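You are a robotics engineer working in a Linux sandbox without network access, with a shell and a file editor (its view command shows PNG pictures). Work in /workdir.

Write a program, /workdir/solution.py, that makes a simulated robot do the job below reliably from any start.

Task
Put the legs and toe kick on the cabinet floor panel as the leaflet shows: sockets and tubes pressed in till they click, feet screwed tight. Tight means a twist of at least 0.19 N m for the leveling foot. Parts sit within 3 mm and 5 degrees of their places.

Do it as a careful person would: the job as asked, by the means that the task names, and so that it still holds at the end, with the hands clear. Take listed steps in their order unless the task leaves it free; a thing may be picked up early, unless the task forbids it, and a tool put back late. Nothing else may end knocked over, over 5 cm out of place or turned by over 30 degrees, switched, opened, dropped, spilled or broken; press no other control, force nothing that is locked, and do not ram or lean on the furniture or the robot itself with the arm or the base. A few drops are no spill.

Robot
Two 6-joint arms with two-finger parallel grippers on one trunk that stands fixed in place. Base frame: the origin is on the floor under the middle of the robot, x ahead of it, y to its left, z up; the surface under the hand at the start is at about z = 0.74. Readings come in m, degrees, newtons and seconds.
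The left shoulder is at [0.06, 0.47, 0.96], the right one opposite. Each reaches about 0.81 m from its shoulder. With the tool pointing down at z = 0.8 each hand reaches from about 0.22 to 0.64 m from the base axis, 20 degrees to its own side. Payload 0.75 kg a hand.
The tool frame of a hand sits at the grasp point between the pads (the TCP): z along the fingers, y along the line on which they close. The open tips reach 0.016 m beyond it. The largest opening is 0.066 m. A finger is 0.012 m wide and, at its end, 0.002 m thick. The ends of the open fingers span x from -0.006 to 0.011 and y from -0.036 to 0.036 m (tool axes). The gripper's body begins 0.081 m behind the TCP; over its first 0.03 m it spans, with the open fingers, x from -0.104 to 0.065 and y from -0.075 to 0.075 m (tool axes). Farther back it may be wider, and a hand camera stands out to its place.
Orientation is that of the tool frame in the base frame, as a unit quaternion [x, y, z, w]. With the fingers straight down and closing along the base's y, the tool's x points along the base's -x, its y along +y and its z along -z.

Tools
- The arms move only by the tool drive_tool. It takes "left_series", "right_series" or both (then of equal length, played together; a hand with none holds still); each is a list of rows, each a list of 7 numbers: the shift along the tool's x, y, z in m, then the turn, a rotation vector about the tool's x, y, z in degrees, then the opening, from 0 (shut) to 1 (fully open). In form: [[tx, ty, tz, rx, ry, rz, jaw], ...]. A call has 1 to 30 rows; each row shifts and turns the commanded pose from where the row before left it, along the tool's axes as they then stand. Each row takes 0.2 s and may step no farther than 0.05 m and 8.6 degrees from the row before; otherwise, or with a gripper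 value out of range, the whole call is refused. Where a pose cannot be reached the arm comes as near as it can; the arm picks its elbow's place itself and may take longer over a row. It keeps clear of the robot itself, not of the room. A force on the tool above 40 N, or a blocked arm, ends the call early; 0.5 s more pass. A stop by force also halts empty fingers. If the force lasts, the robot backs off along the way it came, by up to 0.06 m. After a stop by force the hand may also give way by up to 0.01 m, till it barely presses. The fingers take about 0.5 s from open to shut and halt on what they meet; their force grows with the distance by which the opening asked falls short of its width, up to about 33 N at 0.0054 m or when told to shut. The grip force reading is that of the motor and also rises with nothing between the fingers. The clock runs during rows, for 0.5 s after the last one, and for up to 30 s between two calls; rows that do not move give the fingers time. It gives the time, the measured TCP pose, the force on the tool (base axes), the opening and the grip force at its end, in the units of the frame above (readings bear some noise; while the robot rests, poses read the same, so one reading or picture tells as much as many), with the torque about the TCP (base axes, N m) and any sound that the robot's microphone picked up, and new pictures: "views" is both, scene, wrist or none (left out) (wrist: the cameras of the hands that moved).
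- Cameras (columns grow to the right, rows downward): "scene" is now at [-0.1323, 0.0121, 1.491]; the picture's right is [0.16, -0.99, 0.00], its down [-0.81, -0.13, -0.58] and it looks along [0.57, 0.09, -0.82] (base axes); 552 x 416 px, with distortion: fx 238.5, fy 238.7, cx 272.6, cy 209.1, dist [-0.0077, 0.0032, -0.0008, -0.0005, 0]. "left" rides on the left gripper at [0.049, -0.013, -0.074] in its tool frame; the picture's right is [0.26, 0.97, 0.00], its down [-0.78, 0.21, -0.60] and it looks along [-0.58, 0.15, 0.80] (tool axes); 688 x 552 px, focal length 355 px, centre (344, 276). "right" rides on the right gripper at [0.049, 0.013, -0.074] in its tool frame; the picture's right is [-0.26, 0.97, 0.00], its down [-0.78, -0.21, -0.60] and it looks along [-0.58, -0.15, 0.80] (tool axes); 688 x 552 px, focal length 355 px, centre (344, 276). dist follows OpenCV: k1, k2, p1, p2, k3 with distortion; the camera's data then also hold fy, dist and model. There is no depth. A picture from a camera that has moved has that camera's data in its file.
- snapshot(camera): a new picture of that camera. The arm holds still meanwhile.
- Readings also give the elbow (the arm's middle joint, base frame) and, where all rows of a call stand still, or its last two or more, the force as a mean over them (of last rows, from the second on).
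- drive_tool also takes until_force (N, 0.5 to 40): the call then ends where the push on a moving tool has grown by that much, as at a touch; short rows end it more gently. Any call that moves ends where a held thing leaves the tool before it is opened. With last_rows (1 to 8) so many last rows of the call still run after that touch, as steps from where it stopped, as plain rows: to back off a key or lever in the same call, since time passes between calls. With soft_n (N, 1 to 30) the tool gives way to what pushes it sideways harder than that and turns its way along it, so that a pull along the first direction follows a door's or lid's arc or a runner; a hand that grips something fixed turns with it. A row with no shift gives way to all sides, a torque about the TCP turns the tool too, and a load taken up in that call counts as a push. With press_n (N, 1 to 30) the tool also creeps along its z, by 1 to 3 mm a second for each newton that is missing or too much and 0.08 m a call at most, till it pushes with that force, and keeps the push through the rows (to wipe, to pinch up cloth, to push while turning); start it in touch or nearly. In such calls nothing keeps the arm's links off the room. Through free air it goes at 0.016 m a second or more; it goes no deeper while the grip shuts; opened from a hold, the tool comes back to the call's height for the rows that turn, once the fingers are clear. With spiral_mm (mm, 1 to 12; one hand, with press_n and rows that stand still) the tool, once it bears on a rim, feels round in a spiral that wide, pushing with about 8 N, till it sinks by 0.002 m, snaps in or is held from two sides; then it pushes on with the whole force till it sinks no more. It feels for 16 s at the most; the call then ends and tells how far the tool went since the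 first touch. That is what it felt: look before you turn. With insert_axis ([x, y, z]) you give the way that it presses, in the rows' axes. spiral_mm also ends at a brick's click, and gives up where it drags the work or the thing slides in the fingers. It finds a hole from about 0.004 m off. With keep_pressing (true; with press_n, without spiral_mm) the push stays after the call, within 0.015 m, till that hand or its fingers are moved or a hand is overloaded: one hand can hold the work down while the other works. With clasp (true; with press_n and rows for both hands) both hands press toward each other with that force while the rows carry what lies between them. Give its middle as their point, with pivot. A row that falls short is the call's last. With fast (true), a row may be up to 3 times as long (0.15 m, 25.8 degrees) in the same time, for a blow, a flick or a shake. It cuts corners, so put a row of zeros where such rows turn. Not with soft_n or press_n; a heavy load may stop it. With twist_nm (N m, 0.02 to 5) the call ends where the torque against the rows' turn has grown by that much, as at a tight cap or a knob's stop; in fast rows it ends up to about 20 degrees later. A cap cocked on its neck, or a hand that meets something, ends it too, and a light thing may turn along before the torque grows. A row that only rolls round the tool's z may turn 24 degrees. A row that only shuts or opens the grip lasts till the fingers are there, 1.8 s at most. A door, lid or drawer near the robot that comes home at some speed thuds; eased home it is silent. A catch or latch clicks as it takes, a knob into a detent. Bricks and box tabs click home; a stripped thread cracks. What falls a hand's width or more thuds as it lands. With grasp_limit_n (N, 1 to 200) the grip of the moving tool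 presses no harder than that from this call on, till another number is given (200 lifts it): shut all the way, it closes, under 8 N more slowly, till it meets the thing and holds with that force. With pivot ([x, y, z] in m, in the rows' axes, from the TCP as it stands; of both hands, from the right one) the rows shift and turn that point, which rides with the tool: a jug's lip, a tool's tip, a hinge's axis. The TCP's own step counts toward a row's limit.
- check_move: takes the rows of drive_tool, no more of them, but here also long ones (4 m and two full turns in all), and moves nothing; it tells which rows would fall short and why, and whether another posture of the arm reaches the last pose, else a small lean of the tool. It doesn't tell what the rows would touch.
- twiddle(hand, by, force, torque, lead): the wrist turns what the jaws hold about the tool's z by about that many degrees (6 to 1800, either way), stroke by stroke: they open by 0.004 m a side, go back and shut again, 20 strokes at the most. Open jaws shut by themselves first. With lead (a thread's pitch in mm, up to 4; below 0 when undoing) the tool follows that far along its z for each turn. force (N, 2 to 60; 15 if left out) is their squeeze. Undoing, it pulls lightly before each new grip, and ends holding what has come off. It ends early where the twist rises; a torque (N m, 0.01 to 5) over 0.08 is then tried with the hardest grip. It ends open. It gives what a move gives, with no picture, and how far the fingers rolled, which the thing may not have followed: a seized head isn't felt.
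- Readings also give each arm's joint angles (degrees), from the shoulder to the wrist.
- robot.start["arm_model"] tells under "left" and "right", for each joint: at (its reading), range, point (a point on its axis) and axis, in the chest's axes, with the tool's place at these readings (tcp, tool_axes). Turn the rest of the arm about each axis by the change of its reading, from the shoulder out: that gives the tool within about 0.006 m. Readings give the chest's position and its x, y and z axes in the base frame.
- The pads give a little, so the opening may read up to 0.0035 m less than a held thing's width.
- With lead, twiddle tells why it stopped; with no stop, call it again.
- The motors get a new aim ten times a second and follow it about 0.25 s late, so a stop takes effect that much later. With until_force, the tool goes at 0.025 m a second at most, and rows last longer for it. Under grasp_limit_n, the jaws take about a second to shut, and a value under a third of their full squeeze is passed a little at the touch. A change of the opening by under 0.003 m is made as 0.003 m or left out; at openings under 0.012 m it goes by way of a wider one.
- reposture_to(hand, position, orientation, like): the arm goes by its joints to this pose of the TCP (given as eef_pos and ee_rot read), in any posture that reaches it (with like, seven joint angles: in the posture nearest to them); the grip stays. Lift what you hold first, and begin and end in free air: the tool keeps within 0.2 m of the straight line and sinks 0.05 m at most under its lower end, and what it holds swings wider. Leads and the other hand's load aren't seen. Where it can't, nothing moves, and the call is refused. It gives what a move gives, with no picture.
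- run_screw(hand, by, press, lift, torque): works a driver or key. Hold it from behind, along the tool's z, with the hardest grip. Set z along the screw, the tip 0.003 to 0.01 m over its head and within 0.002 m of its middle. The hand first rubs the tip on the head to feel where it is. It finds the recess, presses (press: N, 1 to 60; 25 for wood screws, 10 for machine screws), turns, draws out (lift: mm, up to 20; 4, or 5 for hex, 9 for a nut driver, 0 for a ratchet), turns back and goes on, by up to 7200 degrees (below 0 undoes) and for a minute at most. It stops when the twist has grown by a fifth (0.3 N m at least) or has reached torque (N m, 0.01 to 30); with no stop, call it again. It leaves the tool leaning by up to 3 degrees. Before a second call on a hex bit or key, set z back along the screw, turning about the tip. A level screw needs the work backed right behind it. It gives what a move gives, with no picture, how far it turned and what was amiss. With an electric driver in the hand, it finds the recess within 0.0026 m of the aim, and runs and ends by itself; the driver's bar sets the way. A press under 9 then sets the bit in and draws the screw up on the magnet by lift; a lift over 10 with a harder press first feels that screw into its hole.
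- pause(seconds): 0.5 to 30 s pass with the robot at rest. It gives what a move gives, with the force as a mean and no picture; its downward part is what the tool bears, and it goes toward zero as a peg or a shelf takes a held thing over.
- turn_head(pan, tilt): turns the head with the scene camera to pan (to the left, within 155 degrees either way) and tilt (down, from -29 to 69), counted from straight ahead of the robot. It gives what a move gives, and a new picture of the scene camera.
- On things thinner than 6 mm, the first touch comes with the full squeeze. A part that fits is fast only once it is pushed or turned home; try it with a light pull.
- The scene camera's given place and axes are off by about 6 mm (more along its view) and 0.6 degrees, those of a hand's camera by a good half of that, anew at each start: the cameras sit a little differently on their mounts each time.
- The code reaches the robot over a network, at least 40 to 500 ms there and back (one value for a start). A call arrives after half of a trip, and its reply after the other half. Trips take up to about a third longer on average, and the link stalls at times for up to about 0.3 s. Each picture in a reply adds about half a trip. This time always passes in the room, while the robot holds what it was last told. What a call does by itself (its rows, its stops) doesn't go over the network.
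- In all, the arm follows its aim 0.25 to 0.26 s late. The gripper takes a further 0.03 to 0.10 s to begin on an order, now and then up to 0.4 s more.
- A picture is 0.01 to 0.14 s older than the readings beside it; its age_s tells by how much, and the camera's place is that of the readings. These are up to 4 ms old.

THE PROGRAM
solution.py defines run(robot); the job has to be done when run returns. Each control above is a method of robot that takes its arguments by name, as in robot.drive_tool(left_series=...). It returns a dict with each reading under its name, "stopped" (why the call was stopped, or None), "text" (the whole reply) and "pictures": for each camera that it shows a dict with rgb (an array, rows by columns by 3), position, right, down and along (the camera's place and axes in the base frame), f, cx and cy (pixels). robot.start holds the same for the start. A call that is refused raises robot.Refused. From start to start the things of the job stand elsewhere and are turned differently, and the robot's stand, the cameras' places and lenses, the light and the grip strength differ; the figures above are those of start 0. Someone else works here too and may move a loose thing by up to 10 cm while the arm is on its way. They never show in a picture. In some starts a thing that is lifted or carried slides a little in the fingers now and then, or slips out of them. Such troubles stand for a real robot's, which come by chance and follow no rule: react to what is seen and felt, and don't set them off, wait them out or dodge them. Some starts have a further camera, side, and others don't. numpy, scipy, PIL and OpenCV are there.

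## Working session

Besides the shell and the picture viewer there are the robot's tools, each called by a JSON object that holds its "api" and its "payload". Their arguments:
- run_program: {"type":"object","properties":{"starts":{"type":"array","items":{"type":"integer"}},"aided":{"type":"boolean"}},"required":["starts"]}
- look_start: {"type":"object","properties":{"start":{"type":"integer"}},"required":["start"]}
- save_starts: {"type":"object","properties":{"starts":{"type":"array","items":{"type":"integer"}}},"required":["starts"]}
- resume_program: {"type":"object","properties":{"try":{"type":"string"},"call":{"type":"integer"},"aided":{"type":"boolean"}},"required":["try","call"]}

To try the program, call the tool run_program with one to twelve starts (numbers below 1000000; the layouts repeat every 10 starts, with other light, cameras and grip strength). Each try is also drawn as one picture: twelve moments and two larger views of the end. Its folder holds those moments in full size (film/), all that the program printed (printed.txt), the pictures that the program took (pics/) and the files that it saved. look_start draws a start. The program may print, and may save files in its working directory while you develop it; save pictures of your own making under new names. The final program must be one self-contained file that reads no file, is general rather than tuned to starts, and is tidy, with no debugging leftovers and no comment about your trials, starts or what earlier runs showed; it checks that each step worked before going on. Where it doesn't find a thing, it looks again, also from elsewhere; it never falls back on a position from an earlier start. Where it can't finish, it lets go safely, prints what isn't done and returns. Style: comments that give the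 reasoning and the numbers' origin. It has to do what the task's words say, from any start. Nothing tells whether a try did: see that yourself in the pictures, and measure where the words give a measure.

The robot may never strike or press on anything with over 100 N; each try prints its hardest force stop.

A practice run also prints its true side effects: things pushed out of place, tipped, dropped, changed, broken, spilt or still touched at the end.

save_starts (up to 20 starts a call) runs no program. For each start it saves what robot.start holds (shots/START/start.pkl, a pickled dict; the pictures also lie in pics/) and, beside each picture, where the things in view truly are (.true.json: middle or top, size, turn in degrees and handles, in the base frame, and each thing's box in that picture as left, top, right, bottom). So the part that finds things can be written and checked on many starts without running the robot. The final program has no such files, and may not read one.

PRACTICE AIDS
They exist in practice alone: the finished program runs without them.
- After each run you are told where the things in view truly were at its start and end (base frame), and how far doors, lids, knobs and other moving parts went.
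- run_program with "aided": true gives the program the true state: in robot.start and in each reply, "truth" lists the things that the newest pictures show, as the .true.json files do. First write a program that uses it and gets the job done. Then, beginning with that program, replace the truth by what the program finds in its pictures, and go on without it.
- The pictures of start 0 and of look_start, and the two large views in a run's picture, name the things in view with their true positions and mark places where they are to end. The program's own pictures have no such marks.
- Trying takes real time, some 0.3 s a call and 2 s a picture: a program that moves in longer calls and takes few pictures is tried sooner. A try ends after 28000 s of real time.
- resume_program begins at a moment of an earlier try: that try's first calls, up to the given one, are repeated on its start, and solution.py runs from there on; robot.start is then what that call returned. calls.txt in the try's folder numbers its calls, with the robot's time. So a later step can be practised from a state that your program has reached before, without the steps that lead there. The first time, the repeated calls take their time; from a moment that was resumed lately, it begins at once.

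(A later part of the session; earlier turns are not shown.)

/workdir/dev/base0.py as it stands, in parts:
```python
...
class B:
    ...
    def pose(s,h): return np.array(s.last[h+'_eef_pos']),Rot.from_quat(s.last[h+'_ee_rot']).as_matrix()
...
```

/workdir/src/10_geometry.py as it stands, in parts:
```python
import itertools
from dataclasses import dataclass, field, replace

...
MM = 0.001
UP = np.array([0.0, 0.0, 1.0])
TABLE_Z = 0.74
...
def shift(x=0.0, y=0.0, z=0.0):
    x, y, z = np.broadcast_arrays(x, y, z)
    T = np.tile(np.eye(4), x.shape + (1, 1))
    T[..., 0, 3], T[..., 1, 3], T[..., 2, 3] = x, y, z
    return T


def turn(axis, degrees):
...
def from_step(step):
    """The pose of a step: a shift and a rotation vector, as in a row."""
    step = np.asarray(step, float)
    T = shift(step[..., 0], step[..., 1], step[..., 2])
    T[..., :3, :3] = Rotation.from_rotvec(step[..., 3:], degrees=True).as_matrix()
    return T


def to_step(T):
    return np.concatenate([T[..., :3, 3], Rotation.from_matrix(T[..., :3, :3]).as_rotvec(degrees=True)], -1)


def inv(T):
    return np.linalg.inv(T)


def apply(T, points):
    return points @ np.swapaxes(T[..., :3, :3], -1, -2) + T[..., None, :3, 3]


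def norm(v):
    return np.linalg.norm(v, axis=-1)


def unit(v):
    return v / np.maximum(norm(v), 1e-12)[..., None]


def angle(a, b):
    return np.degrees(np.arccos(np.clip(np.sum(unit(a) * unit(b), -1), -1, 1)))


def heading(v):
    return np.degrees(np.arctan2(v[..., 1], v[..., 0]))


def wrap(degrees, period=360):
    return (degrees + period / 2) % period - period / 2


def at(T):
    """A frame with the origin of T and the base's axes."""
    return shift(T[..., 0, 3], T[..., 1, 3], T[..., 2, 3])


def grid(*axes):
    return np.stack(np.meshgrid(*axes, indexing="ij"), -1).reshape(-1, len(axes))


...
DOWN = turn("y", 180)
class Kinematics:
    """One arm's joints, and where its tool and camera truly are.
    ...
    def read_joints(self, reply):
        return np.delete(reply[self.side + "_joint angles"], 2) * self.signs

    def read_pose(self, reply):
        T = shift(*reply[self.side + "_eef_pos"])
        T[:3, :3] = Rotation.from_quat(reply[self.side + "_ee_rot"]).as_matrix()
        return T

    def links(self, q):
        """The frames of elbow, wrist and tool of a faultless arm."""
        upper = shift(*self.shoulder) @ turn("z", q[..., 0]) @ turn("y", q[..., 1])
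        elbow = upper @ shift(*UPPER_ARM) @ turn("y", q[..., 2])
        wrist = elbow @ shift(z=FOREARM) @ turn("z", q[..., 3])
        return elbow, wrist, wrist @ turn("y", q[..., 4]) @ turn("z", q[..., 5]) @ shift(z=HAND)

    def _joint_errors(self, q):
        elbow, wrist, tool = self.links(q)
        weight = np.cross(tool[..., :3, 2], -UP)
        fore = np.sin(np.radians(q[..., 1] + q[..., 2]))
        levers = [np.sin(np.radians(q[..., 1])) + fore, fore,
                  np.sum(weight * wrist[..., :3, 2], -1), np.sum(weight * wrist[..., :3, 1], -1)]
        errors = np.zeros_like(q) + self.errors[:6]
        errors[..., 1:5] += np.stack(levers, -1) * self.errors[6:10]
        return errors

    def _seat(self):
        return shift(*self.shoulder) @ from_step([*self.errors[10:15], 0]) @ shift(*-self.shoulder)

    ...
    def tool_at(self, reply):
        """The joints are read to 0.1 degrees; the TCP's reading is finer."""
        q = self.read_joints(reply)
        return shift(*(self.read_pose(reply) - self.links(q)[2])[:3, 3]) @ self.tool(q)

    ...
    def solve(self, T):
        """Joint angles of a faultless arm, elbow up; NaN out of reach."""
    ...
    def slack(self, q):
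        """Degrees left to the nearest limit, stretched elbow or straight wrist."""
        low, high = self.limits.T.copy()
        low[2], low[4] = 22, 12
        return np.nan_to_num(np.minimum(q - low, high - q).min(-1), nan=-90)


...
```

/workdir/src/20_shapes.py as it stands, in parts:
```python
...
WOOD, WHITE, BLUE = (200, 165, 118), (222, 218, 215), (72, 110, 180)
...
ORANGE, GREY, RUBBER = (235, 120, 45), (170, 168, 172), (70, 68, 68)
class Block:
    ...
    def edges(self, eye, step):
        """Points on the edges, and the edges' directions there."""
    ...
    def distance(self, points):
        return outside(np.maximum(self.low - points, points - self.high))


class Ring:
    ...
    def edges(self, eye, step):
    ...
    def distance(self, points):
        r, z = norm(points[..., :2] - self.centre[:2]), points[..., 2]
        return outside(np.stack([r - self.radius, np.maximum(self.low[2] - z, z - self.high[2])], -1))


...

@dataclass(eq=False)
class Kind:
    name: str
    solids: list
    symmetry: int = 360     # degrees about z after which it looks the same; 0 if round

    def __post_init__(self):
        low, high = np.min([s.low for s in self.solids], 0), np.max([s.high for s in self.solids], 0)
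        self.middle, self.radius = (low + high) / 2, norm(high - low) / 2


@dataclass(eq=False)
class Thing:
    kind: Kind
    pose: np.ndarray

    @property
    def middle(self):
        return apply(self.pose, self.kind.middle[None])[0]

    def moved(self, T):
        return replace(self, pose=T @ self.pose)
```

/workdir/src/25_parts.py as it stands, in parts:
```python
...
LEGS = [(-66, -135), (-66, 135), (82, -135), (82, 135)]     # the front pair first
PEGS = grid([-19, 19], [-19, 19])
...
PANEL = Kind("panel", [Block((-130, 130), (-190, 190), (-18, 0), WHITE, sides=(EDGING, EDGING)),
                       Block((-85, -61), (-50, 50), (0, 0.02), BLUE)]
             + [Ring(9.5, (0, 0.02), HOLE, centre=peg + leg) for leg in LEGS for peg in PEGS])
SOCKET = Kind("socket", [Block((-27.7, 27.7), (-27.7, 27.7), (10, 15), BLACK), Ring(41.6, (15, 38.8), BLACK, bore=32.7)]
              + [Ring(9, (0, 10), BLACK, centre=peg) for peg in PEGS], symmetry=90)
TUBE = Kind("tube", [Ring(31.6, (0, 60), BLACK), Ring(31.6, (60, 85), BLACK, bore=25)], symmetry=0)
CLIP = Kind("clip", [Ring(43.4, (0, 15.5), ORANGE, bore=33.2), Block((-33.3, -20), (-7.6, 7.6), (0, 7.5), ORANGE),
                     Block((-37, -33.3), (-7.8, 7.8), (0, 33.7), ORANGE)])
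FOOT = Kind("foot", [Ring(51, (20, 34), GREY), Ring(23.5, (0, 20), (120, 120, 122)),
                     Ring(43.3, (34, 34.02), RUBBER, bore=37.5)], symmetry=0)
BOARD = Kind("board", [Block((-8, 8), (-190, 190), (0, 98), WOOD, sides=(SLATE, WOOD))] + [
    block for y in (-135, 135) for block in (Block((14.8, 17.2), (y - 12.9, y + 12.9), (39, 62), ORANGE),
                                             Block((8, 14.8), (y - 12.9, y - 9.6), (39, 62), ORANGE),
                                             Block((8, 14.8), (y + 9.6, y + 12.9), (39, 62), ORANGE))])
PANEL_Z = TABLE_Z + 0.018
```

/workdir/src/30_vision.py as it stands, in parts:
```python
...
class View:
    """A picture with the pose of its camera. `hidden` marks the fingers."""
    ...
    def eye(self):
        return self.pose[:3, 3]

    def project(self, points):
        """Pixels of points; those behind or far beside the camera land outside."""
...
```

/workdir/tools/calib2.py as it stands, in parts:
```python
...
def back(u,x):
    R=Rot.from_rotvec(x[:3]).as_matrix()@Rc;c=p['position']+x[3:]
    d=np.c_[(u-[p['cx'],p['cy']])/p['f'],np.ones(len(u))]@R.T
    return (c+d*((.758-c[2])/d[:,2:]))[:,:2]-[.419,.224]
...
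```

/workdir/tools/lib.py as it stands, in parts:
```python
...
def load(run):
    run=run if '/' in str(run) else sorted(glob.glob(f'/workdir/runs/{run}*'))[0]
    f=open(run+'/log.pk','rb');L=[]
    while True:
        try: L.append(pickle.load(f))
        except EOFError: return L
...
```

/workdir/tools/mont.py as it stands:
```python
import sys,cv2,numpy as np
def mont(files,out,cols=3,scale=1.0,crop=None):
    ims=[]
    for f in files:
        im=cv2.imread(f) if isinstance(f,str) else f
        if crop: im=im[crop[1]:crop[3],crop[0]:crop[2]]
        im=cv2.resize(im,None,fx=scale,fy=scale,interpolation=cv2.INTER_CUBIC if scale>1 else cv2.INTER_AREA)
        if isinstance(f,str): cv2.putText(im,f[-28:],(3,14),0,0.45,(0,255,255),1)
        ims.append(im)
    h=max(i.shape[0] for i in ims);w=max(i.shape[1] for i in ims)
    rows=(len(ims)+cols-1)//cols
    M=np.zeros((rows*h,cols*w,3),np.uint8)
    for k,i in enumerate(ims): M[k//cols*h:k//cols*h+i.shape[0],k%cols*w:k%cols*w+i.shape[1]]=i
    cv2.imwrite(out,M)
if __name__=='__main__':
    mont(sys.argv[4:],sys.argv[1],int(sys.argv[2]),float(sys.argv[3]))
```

View /workdir/v/a.png

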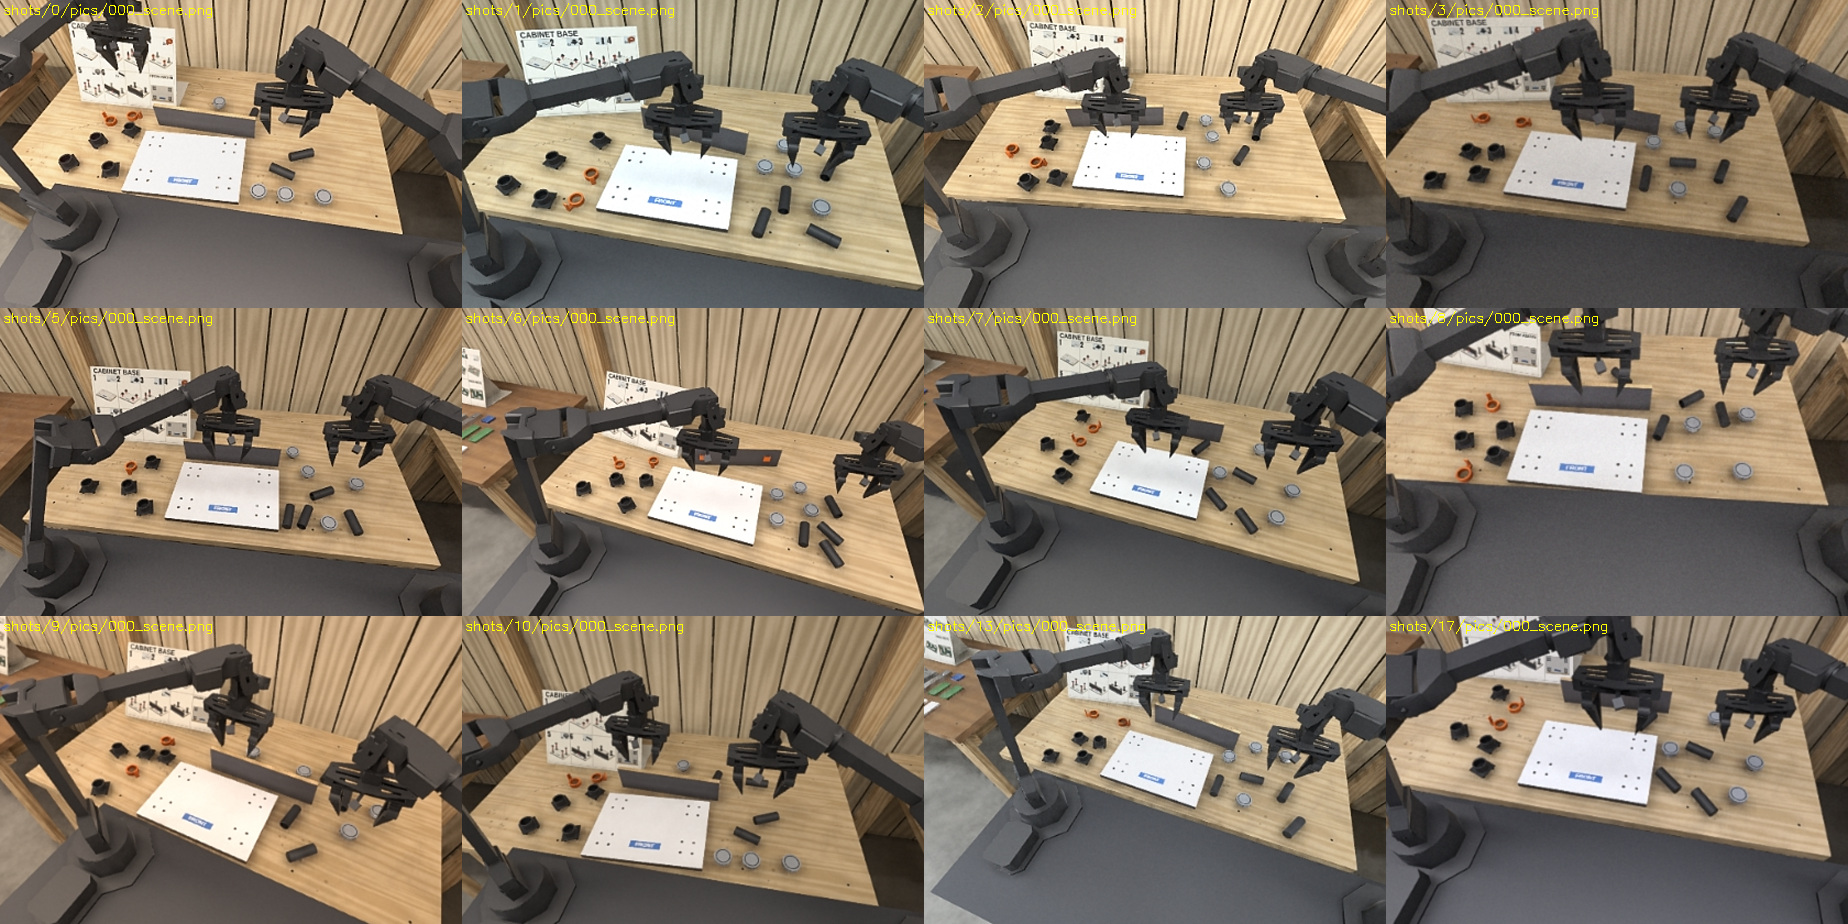

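```bash
cd /workdir && cat > tools/play.py <<'E'
exec(open('tools/lib.py').read())
def seqs(run):
  L=load(run)
  for side in('left','right'):
    K=Kinematics(side,L[0][2]);aim=K.read_pose(L[0][2]);S=[]
    for name,k,r in L[1:]:
        if name!='drive_tool' or side+'_series' not in k: continue
        path=[]
        for row in k[side+'_series']: aim=aim@from_step(row[:6]);path.append(aim)
        if r['stopped'] or 'press_n' in k: break
        S.append((K.solve(np.array(path)),K.solve(K.read_pose(r)),r[side+'_finger_gap']))
    if len(S)>12: yield side,S
for run in sys.argv[1:]:
  for side,S in seqs(run):
    D=np.arange(0.05,1.3,.05)[:,None]*np.ones(6);p=D*0;last=S[0][0][0];R=[]
    for path,q,g in S:
        for c in path:
            if np.isfinite(c).all(): p=np.clip(p+c-last,-D,D);last=c
        R.append(wrap(last-q)-p)
    R=np.array(R);Q=np.array([s[1] for s in S]);A=np.c_[np.ones(len(Q)),np.sin(np.radians(Q)),np.cos(np.radians(Q[:,:3]))]
    res=np.array([(R[:,i]-A@np.linalg.lstsq(A,R[:,i],rcond=None)[0]).std(0) for i in range(len(D))])
    print(run,side,len(S),'d',D[res.argmin(0),0].round(2),'rms',res.min(0).round(2),'raw',res[0].round(2))
E
python3 tools/play.py 004 005 006; python3 - <<'E'
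import pickle
s=pickle.load(open('/workdir/shots/0/start.pkl','rb'));print(s['arm_model']['left']['range'],s['arm_model']['right']['range'])
E
```

```text
[[-175.0, 175.0], [-104.0, 70.0], [0.0, 0.0], [2.0, 178.0], [-175.0, 175.0], [-105.0, 126.0], [-175.0, 175.0]] [[-175.0, 175.0], [-104.0, 70.0], [0.0, 0.0], [2.0, 178.0], [-175.0, 175.0], [-105.0, 126.0], [-175.0, 175.0]]Traceback (most recent call last):
  File "/workdir/tools/play.py", line 14, in <module>
    for side,S in seqs(run):
                  ~~~~^^^^^
  File "/workdir/tools/play.py", line 3, in seqs
    L=load(run)
  File "<string>", line 47, in load
FileNotFoundError: [Errno 2] No such file or directory: '/workdir/runs/004_start1/log.pk'
```

```bash
cd /workdir && python3 tools/play.py 005 006; cat tools/fric.py; python3 tools/fric.py | head -40
```

```text
005 left 66 d [0.1  0.55 0.5  0.15 0.1  0.25] rms [0.21 0.36 0.42 0.49 0.34 0.5 ] raw [0.21 0.47 0.5  0.5  0.35 0.52]
005 right 56 d [0.1  0.6  0.35 0.15 0.2  0.3 ] rms [0.18 0.48 0.51 0.31 0.28 0.27] raw [0.19 0.61 0.53 0.31 0.3  0.31]
006 left 23 d [0.15 0.6  0.05 0.1  0.3  0.45] rms [0.16 0.19 0.15 0.05 0.17 0.07] raw [0.18 0.3  0.15 0.05 0.19 0.19]
exec(open('tools/calib4.py').read().split('for (s,h),V')[0])
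for s in(1,5,7):
  L=pickle.load(open(f'runs/003_start{s}/log.pkl','rb'))
  for h in SIDE:
    p=np.array(L[0][h+'_eef_pos']);R=Rot.from_quat(L[0][h+'_ee_rot']).as_matrix();E=[];Dr=[];G=[]
    for r in L[1:]:
        rows=r['args'].get(h+'_series')
        if not rows: continue
        q0=ik(h,p,R)
        for w in rows: p=p+R@w[:3];R=R@Rot.from_rotvec(w[3:6],degrees=True).as_matrix()
        q=ik(h,p,R)
        if not r.get('pictures'): continue
        E.append(qread(r,h)-q);Dr.append(q-q0);G.append(grav(h,q))
    E,Dr,G=map(np.array,(E,Dr,G));o=[]
    for j in range(6):
        m=np.abs(Dr[:,j])>4;A=np.c_[np.ones(m.sum()),-np.sign(Dr[m,j]),G[m,j]];x=np.linalg.lstsq(A,E[m,j],rcond=None)[0]
        o.append('%.2f b%.2f g%.2f s%.2f |'%(*x,(A@x-E[m,j]).std()))
    print(s,h[0],*o)
1 l 0.11 b0.10 g0.00 s0.16 | -0.65 b0.50 g0.17 s0.24 | -1.61 b0.26 g0.56 s0.27 | -0.36 b-0.14 g-1.23 s0.27 | -0.05 b0.09 g-0.63 s0.19 | 0.22 b0.20 g-0.00 s0.39 |
1 r 0.08 b0.14 g0.00 s0.17 | -0.44 b0.58 g0.12 s0.19 | 0.39 b0.37 g-0.06 s0.26 | -0.54 b0.19 g-3.02 s0.34 | 0.07 b0.05 g-0.35 s0.26 | 0.12 b0.02 g0.00 s0.36 |
5 l 0.10 b0.06 g0.00 s0.21 | -1.00 b0.64 g0.21 s0.15 | -1.26 b0.30 g0.41 s0.25 | -0.36 b-0.01 g-2.29 s0.31 | 0.01 b-0.01 g0.36 s0.17 | 0.16 b0.29 g-0.00 s0.45 |
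5 r 0.08 b0.15 g0.00 s0.15 | -0.85 b0.70 g0.24 s0.18 | -2.49 b0.15 g0.67 s0.38 | -0.37 b0.02 g-1.31 s0.34 | 0.33 b-0.05 g-0.17 s0.28 | 0.19 b0.30 g-0.00 s0.25 |
7 l 0.05 b0.16 g0.00 s0.22 | -1.06 b0.62 g0.28 s0.25 | 0.56 b0.26 g-0.21 s0.53 | -0.28 b-0.00 g-1.75 s0.23 | 0.19 b0.10 g0.23 s0.28 | 0.21 b0.23 g-0.00 s0.42 |
7 r 0.04 b0.20 g0.00 s0.29 | -0.26 b0.61 g0.10 s0.27 | -3.01 b0.31 g0.96 s0.41 | -0.54 b0.31 g-3.47 s0.44 | 0.03 b0.08 g0.06 s0.36 | -0.09 b0.15 g-0.00 s0.57 |
```

```bash
cd /workdir && cat > tools/play.py <<'E'
exec(open('tools/lib.py').read())
def seqs(run):
  if run.startswith('003'):
    L0=pickle.load(open(f'runs/{run}/log.pkl','rb'));L=[('s',{},L0[0])]+[('drive_tool',r['args'],r) for r in L0[1:]]
    if 'arm_model' not in L0[0] or not L0[0].get('pictures'): L[0][2].update({k:v for k,v in pickle.load(open(f'shots/{run[9:]}/start.pkl','rb')).items() if k in('arm_model','pictures','chest position')})
  else: L=load(run)
  for side in('left','right'):
    K=Kinematics(side,L[0][2]);aim=a0=K.read_pose(L[0][2]);S=[]
    for name,k,r in L[1:]:
        if name!='drive_tool' or side+'_series' not in k: continue
        path=[]
        for row in k[side+'_series']: aim=aim@from_step(row[:6]);path.append(aim)
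        if r.get('stopped') or 'press_n' in k: break
        S.append((np.array(path),K.solve(K.read_pose(r))))
    if len(S)>12: yield side,K,a0,S
for run in sys.argv[1:]:
  for side,K,a0,S in seqs(run):
    P=np.concatenate([s[0] for s in S]);ends=np.cumsum([len(s[0]) for s in S])-1;Q=np.array([s[1] for s in S])
    e,w,t=K.links(Q);wt=np.cross(t[:,:3,2],-UP);fore=np.sin(np.radians(Q[:,1]+Q[:,2]))
    G=np.c_[0*fore,np.sin(np.radians(Q[:,1]+11))+fore,fore,(wt*w[:,:3,2]).sum(1),(wt*w[:,:3,1]).sum(1),0*fore]
    def res(x):
        C=np.nan_to_num(K.solve(a0@from_step(x[:6]*[.001,.001,.001,1,1,1])@inv(a0)@P));D=np.abs(x[6:12]);p=np.zeros(6);o=[]
        for a,b in zip(np.r_[C[:1],C[:-1]],C): p=np.clip(p+b-a,-D,D);o.append(p)
        return np.clip(wrap(C[ends]-Q)-np.array(o)[ends]-G*x[12:18]-x[18:],-3,3)
    x=least_squares(lambda x:np.r_[res(x).ravel(),.01*x[:18],.3*x[18:]],np.r_[np.zeros(6),[.2,.6,.3,.2,.2,.2],np.zeros(12)],loss='soft_l1',f_scale=.1).x
    print(run,side[0],len(S),'E',x[:6].round(1),'d',x[6:12].round(2),'g',x[13:17].round(2),'b',x[18:].round(2),'mad',np.median(np.abs(res(x)),0).round(2))
E
python3 tools/play.py 005 006 003_start1 003_start5 003_start7
```

```text
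005 l 66 E [ 0.8 -0.6 -8.3  1.2 -0.6  0.2] d [0.16 0.46 0.3  0.15 0.08 0.28] g [-0.6   0.2  -0.41 -0.5 ] b [ 0.01  0.06 -0.73  0.02  0.01  0.07] mad [0.13 0.26 0.18 0.18 0.14 0.26]
005 r 56 E [ 0.7  0.9 -7.8 -1.  -0.9  0.4] d [0.15 0.64 0.23 0.13 0.07 0.28] g [-0.82 -0.45 -0.67 -0.53] b [-0.01  0.13  0.18  0.14 -0.17  0.06] mad [0.16 0.26 0.34 0.17 0.2  0.12]
006 l 23 E [ 1.6  0.2 -7.9  1.2 -0.4  0.1] d [0.21 0.62 0.37 0.1  0.08 0.24] g [-0.48 -0.5  -0.58 -0.72] b [ 0.   -0.11  0.06 -0.12 -0.14  0.22] mad [0.11 0.09 0.17 0.04 0.18 0.14]
003_start1 l 27 E [-0.6 -0.7 -7.3  1.  -0.8  0. ] d [ 0.22  0.47  0.4   0.15 -0.04  0.35] g [-0.69 -0.61 -0.28 -0.55] b [-0.    0.26  0.08  0.05 -0.07  0.01] mad [0.09 0.07 0.11 0.09 0.13 0.11]
003_start1 r 25 E [ 0.1  0.4 -7.4 -1.  -0.9 -0. ] d [ 0.25  0.57  0.44 -0.13 -0.05  0.23] g [-0.78  0.36 -0.47 -0.14] b [-0.    0.16 -0.84  0.03 -0.14 -0.08] mad [0.12 0.1  0.18 0.13 0.14 0.11]
003_start5 l 26 E [-0.4 -0.  -8.9  1.1 -0.8 -0. ] d [0.17 0.62 0.45 0.07 0.   0.36] g [-1.01 -0.43 -0.42 -0.63] b [-0.    0.62  0.07  0.03 -0.12 -0.05] mad [0.08 0.12 0.13 0.08 0.12 0.09]
003_start5 r 25 E [ 0.2  1.  -7.3 -0.9 -0.7 -0.1] d [ 0.17  0.61  0.38 -0.07  0.1   0.34] g [-0.97 -0.19 -0.41 -0.23] b [-0.01  0.36 -0.28  0.35  0.02 -0.12] mad [0.05 0.16 0.13 0.17 0.12 0.18]
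003_start7 l 27 E [ -1.4  -1.8 -10.6   1.2  -1.1   0.1] d [0.22 0.55 0.51 0.23 0.11 0.3 ] g [-0.98 -0.59 -0.59 -0.8 ] b [ 0.    0.45 -0.27 -0.04 -0.03  0.01] mad [0.1  0.14 0.16 0.15 0.16 0.2 ]
003_start7 r 25 E [ 0.2 -0.1 -8.5 -1.1 -0.9 -0.1] d [ 0.27  0.55  0.39 -0.06  0.08  0.25] g [-0.69 -0.85 -0.86 -0.57] b [-0.   -0.06  0.19 -0.05  0.11  0.01] mad [0.25 0.21 0.3  0.14 0.17 0.19]
```

```bash
cd /workdir && python3 - <<'E'
s=open('src/10_geometry.py').read()
old=s[s.index("    def _joint_errors(self, q):"):s.index("    def _seat(self):")]
new='''    def levers(self, q):
        """How strongly the links' weight turns each joint, in lengths of a link."""
        _, wrist, tool = self.links(q)
        weight = np.cross(tool[..., :3, 2], -UP)
        fore = np.sin(np.radians(q[..., 1] + q[..., 2]))
        return np.stack([0 * fore, np.sin(np.radians(q[..., 1])) + fore, fore, np.sum(weight * wrist[..., :3, 2], -1),
                         np.sum(weight * wrist[..., :3, 1], -1), 0 * fore], -1)

    def jacobian(self, q):
        """Shift (m) and turn (radians) of the tool for a radian of each joint."""
        moved, here = self.links(q + 0.01 * np.eye(6))[2], self.links(q)[2]
        shifts, turns = (moved - here)[:, :3, 3], np.radians(to_step(moved @ inv(here))[:, 3:])
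        return np.hstack([shifts, turns]).T / np.radians(0.01)

    def _joint_errors(self, q):
        return self.errors[:6] + self.levers(q) * [0, *self.errors[6:10], 0]

'''
s=s.replace(old,new)
s=s.replace("        low[2], low[4] = 22, 12\n","        low[2:5], high[3] = (22, -125, 12), 125\n")
s=s.replace("import itertools\n","")
open('src/10_geometry.py','w').write(s)

s=open('src/20_shapes.py').read()
old=s[s.index("@dataclass(eq=False)\nclass Kind:"):s.index("@dataclass(eq=False)\nclass Thing:")]
new='''@dataclass(eq=False)
class Kind:
    name: str
    solids: list
    symmetry: int = 360     # degrees about z after which it looks the same; 0 if round
    width: float = 0.0      # between the pads (m)
    holds: tuple = ()       # where the pads meet it: height and the fingertips' lead (mm), and a cost
    rests: tuple = ()       # the poses in which it can lie on a level surface at z = 0

    def __post_init__(self):
        low, high = np.min([s.low for s in self.solids], 0), np.max([s.high for s in self.solids], 0)
        self.middle, self.radius = (low + high) / 2, norm(high - low) / 2
        self.bulk = [s for s in self.solids if s.high[2] - s.low[2] > MM]      # without the prints
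        self.outline = np.concatenate([points for s in self.bulk for points, _ in s.edges(np.array([1.0, 0, 0]), 0.012)])

    def rest(self, rotation):
        """Turned so, with its middle over the origin and its lowest point at z = 0."""
        x, y, _ = apply(rotation, self.middle[None])[0]
        return shift(-x, -y, -apply(rotation, self.outline)[:, 2].min()) @ rotation


'''
s=s.replace(old,new).replace("    rests: tuple = ()       # the poses in which it can lie on a level surface at z = 0\n","    rests: tuple = (0,)     # its lean about y (degrees) in each pose in which it can lie\n")
open('src/20_shapes.py','w').write(s)

s=open('src/25_parts.py').read()
s=s.replace("for peg in PEGS], symmetry=90)","for peg in PEGS],\n              symmetry=90, width=0.042, holds=[(28, 10, 0)])")
s=s.replace("bore=25)], symmetry=0)","bore=25)],\n            symmetry=0, width=0.032, holds=[(62, 12, 0), (42, 12, 0.5), (23, 12, 1), (42, 4, 4)], rests=(0, 90))")
s=s.replace("(0, 33.7), ORANGE)])","(0, 33.7), ORANGE)],\n            width=0.044, holds=[(9, 6, 0)])")
s=s.replace("bore=37.5)], symmetry=0)","bore=37.5)],\n            symmetry=0, width=0.052, holds=[(27, 11, 0)])")
s=s.replace("(39, 62), ORANGE))])","(39, 62), ORANGE))],\n    width=0.016)")
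open('src/25_parts.py','w').write(s)
E
cat > src/40_arm.py <<'E'


# ---------------------------------------------------------------------------
# Moving an arm
# ---------------------------------------------------------------------------

OPEN = 0.066
TIP = 0.016             # the fingertips' reach beyond the TCP
PAD_X = 0.003           # the middle of the pads along the tool's x
# A finger's sections in the tool's frame, from pictures: z, least and most x, thickness (mm).
FINGER = np.array([(16, -1, 7, 2), (0, -6, 13, 7), (-30, -16, 23, 19), (-48, -21, 31, 22),
                   (-62, -21, 27, 25), (-81, -16, 20, 28)]) * MM

# The servos, from the commands, readings and forces of test moves. A joint stays
# PLAY degrees short of its command, sinks by SAG degrees at a full lever, and
# pushes with STIFFNESS N m for each degree that it is held back.
PLAY = np.array([0.18, 0.55, 0.38, 0.1, 0.08, 0.28])
SAG = np.array([0, 0.75, 0.45, 0.5, 0.55, 0])
STIFFNESS = np.array([1.0, 3.8, 3.7, 0.75, 1.4, 0.47])

# How well one picture of the panel fixes the camera (m, degrees).
SIGHTING_SPREAD = np.array([0.0004] * 3 + [0.07] * 3)


def finger_corners(gap, sections=FINGER):
    """Indexed by finger, section and corner."""
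    return np.array([[[(x, side * (gap / 2 + y), z) for x in (low, high) for y in (0, thickness)]
                      for z, low, high, thickness in sections] for side in (-1, 1)])


class Link:
    """The robot, with its newest readings and what it has heard."""

    def __init__(self, robot):
        self.robot = robot
        self.readings = dict(robot.start)
        self.heard = ""

    def call(self, control, **arguments):
        reply = getattr(self.robot, control)(**arguments)
        self.readings.update(reply)
        self.heard += f" {reply.get('heard', '')}"
        return reply


class Arm(Kinematics):
    def __init__(self, side, link):
        super().__init__(side, link.readings)
        self.link = link
        self.opening = OPEN
        self.load = None        # the held thing, posed in the tool's frame
        self.rebase(self.read_pose(link.readings))

    def rebase(self, aim):
        self.aim = aim              # the commanded pose, as the robot reckons it
        self.play = np.zeros(6)     # where each joint stands within its friction band

    @property
    def here(self):
        return self.tool_at(self.link.readings)

    @property
    def q(self):
        q = self.solve(self.read_pose(self.link.readings))
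        return q if np.isfinite(q).all() else self.read_joints(self.link.readings)

    @property
    def gap(self):
        return self.link.readings[self.side + "_finger_gap"]

    @property
    def force(self):
        return np.array(self.link.readings[self.side + "_ft_force"])

    @property
    def held(self):
        return self.load.moved(self.here)

    def command(self, joints, rest=1, **options):
        """Play a series of commanded joint angles. Returns why it stopped early, or None."""
        aims = np.concatenate([[self.aim], self.links(np.reshape(joints, (-1, 6)))[2]])
        aims = np.concatenate([aims, np.repeat(aims[-1:], rest, 0)])
        for change in np.nan_to_num(np.diff(self.solve(aims), axis=0)):
            self.play = np.clip(self.play + change, -PLAY, PLAY)
        rows = [[*map(float, step), self.opening / OPEN] for step in np.round(to_step(inv(aims[:-1]) @ aims[1:]), 7)]
        for first in range(0, len(rows), 30):
            reply = self.link.call("drive_tool", **{self.side + "_series": rows[first:first + 30]}, **options)
            if reply["stopped"] or "press_n" in options:
                self.rebase(self.read_pose(reply))
                return reply["stopped"]
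        self.aim = aims[-1]
        return None

    def _rows(self, corners, stride):
        """Straight lines in the joints' space, cut into rows of at most `stride` m and 8 degrees."""
        path = []
        for a, b in zip(corners[:-1], corners[1:]):
            rough = self.links(np.linspace(a, b, 21))[2]
            steps = to_step(inv(rough[:-1]) @ rough[1:])
            count = 20 * max(norm(steps[:, :3]).max() / stride, norm(steps[:, 3:]).max() / 7.5)
            path += list(np.linspace(a, b, int(count) + 2)[1:])
        return np.array(path)

    def _commanded(self):
        joints = self.solve(self.aim)
        return joints if np.isfinite(joints).all() else self.q

    def move(self, waypoints, stride=0.04, exact=False, **options):
        """Bring the joints' readings through the waypoints, allowing for sag and friction.

        With `exact`, the present difference from the servo model is carried along."""
        corners = np.array([self.q, *waypoints])
        start = self._commanded()
        offset = np.clip(start - self.q + SAG * self.levers(self.q) - self.play, -1, 1) * exact
        commands, play = [start], self.play
        for a, b in zip(corners[:-1], corners[1:]):
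            play = np.where(np.abs(b - a) > 0.03, np.sign(b - a) * PLAY, play)
            # The friction band is crossed first, so that all joints set off together.
            commands += [q + offset - SAG * self.levers(q) + play for q in (a + 0.02 * (b - a), b)]
        return self.command(self._rows(np.array([commands[0], *commands[2::2]]) if stride > 0.02 else np.array(commands),
                                       stride), **options)

    def slide(self, T, stride=0.012, **options):
        """Move the tool in a straight line to T."""
        here = self.here
        step = to_step(inv(here) @ T)
        shares = np.linspace(0, 1, int(max(norm(step[:3]) / 0.03, norm(step[3:]) / 10)) + 2)
        path = self.joints(here @ from_step(shares[:, None] * step))
        if not np.all(self.slack(path) > -8):
            return "out of reach"
        return self.move(path[1:] - path[0] + self.q, stride, **options)

    def settle(self, T, tolerance=0.0008, tries=3):
        """Slide to T, and correct until the readings agree."""
        for _ in range(tries):
            stopped = self.slide(T, exact=True)
            miss = to_step(inv(T) @ self.here)
            if stopped or (norm(miss[:3]) < tolerance and norm(miss[3:]) < 0.6):
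                return stopped
        return None

    def push(self, force, torque=(0, 0, 0), rest=2):
        """Lean on what the tool touches with this force (base axes).

        Sending the tool straight on would push sideways as well, because the
        arm is stiffer in some directions than in others."""
        q = self.q
        bend = self.jacobian(q).T @ np.array([*force, *torque]) / STIFFNESS
        target = q - SAG * self.levers(q) + bend + np.clip(bend, -PLAY, PLAY)
        return self.command(self._rows(np.array([self._commanded(), target]), 0.005), rest=rest)

    def grip(self, opening, rest=2, **options):
        self.opening = min(opening, OPEN)
        return self.command([], rest=rest, **options)

    def look(self):
        picture = self.link.call("snapshot", camera=self.side)["pictures"][self.side]
        view = View(picture, self.here @ self.camera())
        hidden = view.hidden.astype(np.uint8)
        for finger in view.project(apply(self.here, finger_corners(self.gap)[:, :-1])):
            for pair in zip(finger[:-1], finger[1:]):
                cv2.fillConvexPoly(hidden, cv2.convexHull(np.concatenate(pair).clip(-9999, 9999).astype(np.int32)), 1)
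        view.hidden = cv2.dilate(hidden, np.ones((9, 9))) > 0
        return view

    def calibrate(self, sightings):
        """Fit the errors to pairs of a reply and the camera's true pose."""
        q = np.array([self.read_joints(reply) for reply, _ in sightings])
        fine = at(np.array([self.read_pose(reply) for reply, _ in sightings])) @ inv(at(self.links(q)[2]))
        truth = inv(np.array([pose for _, pose in sightings]))

        def residuals(x):
            self.errors = x * self.SPREAD
            misses = to_step(truth @ fine @ self.tool(q) @ self.camera()) / SIGHTING_SPREAD
            return np.concatenate([misses.ravel() / np.sqrt(1 + (misses.ravel() / 4) ** 2) ** 0.5, x])

        x = least_squares(residuals, self.errors / self.SPREAD, method="lm").x
        return np.abs(residuals(x)[:-21]).reshape(-1, 6).max(1)
E
cat > src/50_world.py <<'E'


# ---------------------------------------------------------------------------
# What stands where, and ways between the things
# ---------------------------------------------------------------------------

class Trouble(Exception):
    """A step did not go as planned."""


@lru_cache
def hand_points(gap):
    """Points on a hand (tool's frame), and the room that each needs."""
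    z = np.array([16, 11, 5, -2, -10, -20, -30, -40, -50, -65]) * MM
    sections = np.stack([np.interp(-z, -FINGER[:, 0], column) for column in FINGER.T], 1)
    corners = finger_corners(gap, sections)
    fingers = np.concatenate([corners, (corners[:, :, :2] + corners[:, :, 2:]) / 2], 2).reshape(-1, 3)
    rail = grid([-22, 0, 22], span(75, 25), [-81, -111])
    camera = grid([42, 63], [-25, 0, 25], [-72, -98])
    bracket = grid([-102, -78, -52], [-27, 0, 27], [-83, -108, -133])
    body = np.concatenate([rail, camera, bracket]) * MM
    wrist = np.outer([-0.135, -0.165, -0.2], UP)
    return (np.concatenate([fingers, body, wrist]),
            np.concatenate([0.001 + 0.05 * (TIP - fingers[:, 2]), [0.008] * len(body), [0.055] * len(wrist)]))


def distances(points, things):
    """From each point to the nearest of the things; at most 0.07 m."""
    flat = points.reshape(-1, 3)
    nearest = np.full(len(flat), 0.07)
    for thing in things:
        near = np.nonzero(norm(flat - thing.middle) < thing.kind.radius + 0.07)[0]
        local = apply(inv(thing.pose), flat[near])
        for solid in thing.kind.bulk:
            nearest[near] = np.minimum(nearest[near], solid.distance(local))
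    return nearest.reshape(points.shape[:-1])


def hand_room(T, gap, things):
    """The least spare room round a hand at each of the poses T."""
    points, needs = hand_points(round(gap, 3))
    return (distances(apply(T, points), things) - needs).min(-1)


def table_room(T, gap):
    points, needs = hand_points(round(gap, 3))
    return (T[..., 2, :3] @ points.T - needs).min(-1) + T[..., 2, 3] - TABLE_Z


class World:
    def __init__(self):
        self.panel = None
        self.fitted = []        # parts in their places, posed in the panel's frame
        self.loose = []
        self.obstacles = []     # anything else that stands on the table
        self.table = None       # points of the table top that are safely inside its edge

    @property
    def assembly(self):
        return [self.panel] + [part.moved(self.panel.pose) for part in self.fitted]

    def known(self, *but):
        return self.assembly + [thing for thing in self.loose if thing not in but]

    def things(self, *but):
        return self.known(*but) + self.obstacles

    def room(self, arm, q):
        """The least spare room round the arm and its load in each of the postures q."""
        things, T = self.things(), arm.tool(q)
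        elbow, wrist, _ = arm.links(q)
        forearm = np.linspace(elbow[..., :3, 3], wrist[..., :3, 3], 7, axis=-2)
        gap = arm.load.kind.width if arm.load else arm.opening
        rooms = [hand_room(T, gap, things), table_room(T, gap), distances(forearm, things).min(-1) - 0.045]
        if arm.load:
            points = apply(T @ arm.load.pose, arm.load.kind.outline)
            rooms += [distances(points, things).min(-1), points[..., 2].min(-1) - TABLE_Z]
        return np.min(rooms, 0)

    def path(self, arm, goal):
        """Waypoints to the posture `goal`: the lowest arch that clears everything."""
        def raised(q, lift):
            T = arm.links(q)[2]
            inward = unit((arm.shoulder - T[:3, 3]) * [1, 1, 0])
            options = arm.solve(shift(*(lift * UP + np.outer([0, 0.1, 0.25, 0.5, 0.8], lift * inward)).T) @ T)
            return next((option for option in options if arm.slack(option) > min(arm.slack(q), 3) - 1), q)

        lifts = sorted(grid(*[[0, 0.03, 0.06, 0.1, 0.15, 0.22]] * 2), key=lambda pair: pair.sum() + pair.max())
        ends = self.room(arm, np.array([arm.q, goal]))
        for first, last in lifts:
            corners = [arm.q] + [raised(q, lift) for q, lift in ((arm.q, first), (goal, last)) if lift] + [goal]
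            path = arm._rows(np.array(corners), 0.012)
            # The arm cuts corners by about a centimetre; only the ends may be tighter.
            way = np.cumsum(norm(np.diff(arm.links(np.array([arm.q, *path]))[2][:, :3, 3], axis=0)))
            wanted = np.minimum(0.015, np.minimum(ends[0] + 0.15 * way, ends[1] + 0.15 * (way[-1] - way)) - 0.002)
            if np.all(self.room(arm, path) > wanted):
                return corners[1:]
        return None
E
sed -i 's/^from dataclasses import dataclass, field, replace/from dataclasses import dataclass, replace\nfrom functools import lru_cache/' src/10_geometry.py
cat > src/70_plan.py <<'E'


# ---------------------------------------------------------------------------
# Choosing grasps, and stopovers where one grasp won't do
# ---------------------------------------------------------------------------

AZIMUTHS = np.arange(0, 360, 15)
BACK_OFF = 0.06         # a hand looks at a part from this far before it takes it
STOPOVER = 4.0          # the cost of setting a part down and taking it again


def grasp(azimuth, lean, height, lead):
    """The tool in a part's frame. The pads straddle its axis, at `height` and `lead` behind the tips."""
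    return turn("z", azimuth) @ shift(z=height) @ turn("y", lean) @ DOWN @ shift(x=-PAD_X, z=lead - TIP)


@dataclass
class Grasps:
    """All grasps of a kind: the first index is the azimuth, the second the style."""
    poses: np.ndarray
    openings: np.ndarray
    costs: np.ndarray


@lru_cache
def grasps(kind):
    # The fingers pass 8 mm from the part on each side, or 4 mm where it is crowded.
    styles = np.array([(lean, height * MM, lead * MM, min(kind.width + spare, OPEN), cost + extra)
                       for lean in span(170, 10) for height, lead, cost in kind.holds
                       for spare, extra in ((0.016, 0), (0.008, 1.5))])
    lean, height, lead, openings, costs = styles.T
    poses = grasp(AZIMUTHS[:, None], lean, height, lead)
    clear = np.stack([hand_room(poses[:, i], kind.width + 0.006, [Thing(kind, np.eye(4))]) > -0.001
                      for i in range(len(styles))], 1)
    return Grasps(poses, openings, np.where(clear, costs, np.inf))


def effort(arm, T):
    """The cost of working at the poses T: low with the fingers down and the joints far from their ends."""
    q = arm.joints(T)
    slack = arm.slack(q)
    cost = ((angle(T[..., :3, 2], -UP) / 35) ** 2 + np.maximum(20 - slack, 0) ** 2 / 100
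            + (q[..., 3] / 90) ** 2 + (q[..., 5] / 200) ** 2)
    return np.where(slack > 0, cost, np.inf)


def rate(arm, kind, poses, rise, things=None):
    """The cost of each grasp of a part at each of `poses`, if it also has to be held `rise` higher.

    With `things`, the hand has to get there and away between them."""
    options = grasps(kind)
    T = poses[..., None, None, :, :] @ options.poses
    costs = np.broadcast_to(options.costs, T.shape[:-2]).copy()
    costs[(T[..., 2, 2] > 0.1) | (T[..., 2, 3] - 0.081 * T[..., 2, 2] < TABLE_Z + 0.03)] = np.inf
    live = np.isfinite(costs)
    costs[live] += np.where(table_room(T[live], kind.width) > 0, effort(arm, T[live]), np.inf)
    live = np.isfinite(costs)
    costs[live] += np.where(arm.slack(arm.joints(shift(z=rise) @ T[live])) > 0, 0, np.inf)
    if things is not None:
        for opening in np.unique(options.openings):
            live = np.isfinite(costs) & (options.openings == opening)
            way = T[live] @ shift(z=-np.linspace(0, BACK_OFF, 3))[:, None]
            room = hand_room(way, opening, things).min(0)
            costs[live] += np.where((room > 0) & (arm.slack(arm.joints(way[-1])) > 0),
                                    np.maximum(0.008 - room, 0) / 0.004, np.inf)
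    return costs


@dataclass
class Carry:
    """One arm takes a part with one grasp to one place."""
    cost: float
    arm: Arm
    part: Thing
    hold: np.ndarray        # the tool in the part's frame
    opening: float
    place: np.ndarray
    final: bool


def free_spots(world, part, count=36):
    """Level places, on the table or the panel, that are clear of everything but `part`."""
    points = world.table.copy()
    inset = np.min([0.13, 0.19] - np.abs(apply(inv(world.panel.pose), points)[:, :2]), 1)
    points[:, 2] = np.where(inset > 0, PANEL_Z, TABLE_Z)
    others = [thing for thing in world.things(part) if thing is not world.panel]
    points = points[(np.abs(inset) > 0.055) & (distances(points + 0.015 * UP, others) > 0.062)]
    # Between the part and the panel, so that it is carried no farther than need be.
    detour = norm(points - part.middle) + 1.5 * norm(points - world.panel.middle) + points[:, 0]
    return points[np.argsort(detour)[:3 * count:3]]


def plan_carry(world, arms, part, goal, rise):
    """The first carry of the cheapest way to bring `part` to the pose `goal`, or None."""
    kind, options = part.kind, grasps(part.kind)
    things = world.things(part)
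    take = {arm: rate(arm, kind, part.pose, 0.02, things) for arm in arms}
    give = {arm: rate(arm, kind, goal, rise, things) for arm in arms}
    found = []
    for arm in arms:
        for spin in range(0, 360, kind.symmetry or 15):
            costs = take[arm] + 2 * np.roll(give[arm], -spin // 15, 0)
            best = np.unravel_index(costs.argmin(), costs.shape)
            found.append(Carry(costs[best], arm, part, options.poses[best], options.openings[best[1]],
                               goal @ turn("z", spin), True))
    direct = min(found, key=lambda carry: carry.cost)
    if direct.cost < STOPOVER + 2 or not any(np.isfinite(costs).any() for costs in take.values()):
        return direct if np.isfinite(direct.cost) else None

    # Shortest paths over stopovers. A stopover lets the part be turned about its axis at will.
    lies = [turn("z", yaw) @ kind.rest(turn("y", lean)) for lean in kind.rests
            for yaw in (range(0, 360, 45) if lean % 180 else [0])]
    places = (shift(*free_spots(world, part).T)[:, None] @ np.array(lies)).reshape(-1, 4, 4)
    stay = {arm: rate(arm, kind, places, 0.03).min(1) for arm in arms}
    onward = np.min([(stay[arm] + 2 * give[arm].min(0)).min(1) for arm in arms], 0)
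    twice = np.min([(stay[arm] + (stay[arm] + onward[:, None]).min(0)).min(1) for arm in arms], 0)
    onward = np.minimum(onward, twice + STOPOVER) + STOPOVER + np.linspace(0, 1, len(places))
    for _ in range(12):
        totals = {arm: (take[arm].min(0) + stay[arm]).min(1) + onward for arm in arms}
        arm = min(arms, key=lambda arm: totals[arm].min())
        index = totals[arm].argmin()
        if totals[arm][index] >= direct.cost:
            break
        put = rate(arm, kind, places[index], 0.03, things)
        costs = take[arm].min(0) + put.min(0)
        style = costs.argmin()
        if costs[style] + onward[index] < totals[arm][index] + 0.3:
            first, second = take[arm][:, style].argmin(), put[:, style].argmin()
            return Carry(costs[style] + onward[index], arm, part, options.poses[first, style], options.openings[style],
                         places[index] @ turn("z", AZIMUTHS[second] - AZIMUTHS[first]), False)
        stay[arm][index] = put.min(0)
    return direct if np.isfinite(direct.cost) else None
E
cat > dev/truth.py <<'E'
KINDS={'socket':SOCKET,'tube':TUBE,'clip':CLIP,'foot':FOOT,'board':BOARD,'panel':PANEL}
def true_thing(t):
    k=KINDS[t['name'].split()[-1]];c=t['centre'];y=t['yaw']
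    if k is PANEL: return Thing(k,shift(c[0],c[1],PANEL_Z)@turn('z',y+90))
    if k is TUBE and t['tilt']>45: R=turn('z',y+90)@turn('y',90)
    elif k is CLIP: R=turn('z',y+90)
    elif k is BOARD: R=turn('z',y+90)
    else: R=turn('z',y)
    return Thing(k,shift(c[0],c[1],t['foot_top_z'][0])@k.rest(R))
def true_world(layout):
    import json,glob
    T={}
    for st in (layout,layout+10):
      for f in glob.glob(f'/workdir/shots/{st}/pics/*.true.json'):
        for t in json.load(open(f))['things']:
            if not any(k[0]==t['name'] and np.hypot(k[1]-t['centre'][0],k[2]-t['centre'][1])<.02 for k in T): T[(t['name'],*t['centre'][:2])]=t
    W=World();A=[true_thing(t) for t in T.values()];W.panel=[a for a in A if a.kind is PANEL][0];W.loose=[a for a in A if a.kind is not PANEL]
    W.obstacles=[Thing(Kind('leaflet',[Block((340,450),(130,540),(-18,270),WHITE)]),W.panel.pose)]
    W.table=grid(np.arange(.26,.8,.02),np.arange(-.35,.8,.02),[TABLE_Z]);return W
E
cat > tools/p1.py <<'E'
exec(open('tools/lib.py').read());exec(open('dev/truth.py').read())
SEATS={SOCKET:(-11,.04),TUBE:(4,.05),CLIP:(28,.085),FOOT:(69,.045)}
for s in map(int,sys.argv[1:]):
    class R: start=pickle.load(open(f'shots/{s}/start.pkl','rb'))
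    link=Link(R);arms=[Arm('left',link),Arm('right',link)];W=true_world(s);t0=time.time();out=[]
    print(s,'board pockets',heading([t for t in W.loose if t.kind is BOARD][0].pose[:2,0]).round())
    for kind in(SOCKET,TUBE,CLIP,FOOT):
      out=[]
      for leg in ([2,3,0,1] if kind is not CLIP else [0,1]):
        goal=W.panel.pose@shift(*np.array([*LEGS[leg],SEATS[kind][0]])*MM);o=''
        for k in range(5):
            C=[c for c in (plan_carry(W,arms,p,goal,SEATS[kind][1]) for p in W.loose if p.kind is kind) if c]
            if not C:
                b=[t for t in W.loose if t.kind is BOARD];o+=' NONE'
                if b: W.loose.remove(b[0]);continue
                break
            c=min(C,key=lambda c:c.cost);a=c.part.pose@c.hold;b=c.place@c.hold
            o+=' %s%.0f(%d>%d%s)'%(c.arm.side[0],c.cost,angle(a[:3,2],-UP),angle(b[:3,2],-UP),'' if c.place[2,2]>.9 else 'L')
            if c.final: W.loose.remove(c.part);W.fitted.append(Thing(kind,inv(W.panel.pose)@c.place));break
            c.part.pose=c.place
        out.append(o)
      print('  ',kind.name,' |'.join(out),'%.0fs'%(time.time()-t0))
E
timeout 550 python3 tools/p1.py 4 8
```

```text
4 board pockets 178.0
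   socket  l2(10>10) | l1(0>0) | l1(0>0) | l1(0>0) 5s
   tube  l8(40>49) | l7(50>39) | r8(50>39) | r10(40>49) l0(0>0) 80s
   clip  l0(0>0) | l0(0>0) 81s
   foot  l1(19>19) | r4(0>0) l0(10>10) | r1(19>19) | r8(29>30) l0(10>10) 90s
8 board pockets 1.0
   socket  l2(10>10) | l1(0>0) | l1(0>0) | l1(0>0) 5s
   tube  r11(40>49) | r12(10>10L) r11(0>0L) l9(30>59) | r14(9>9L) r6(50>39) | NONE NONE 112s
   clip  l0(0>0) | l1(9>9) 113s
   foot  r1(19>19) | l2(19>19) | r0(0>0) | r6(0>0) l2(19>19) 119s
```

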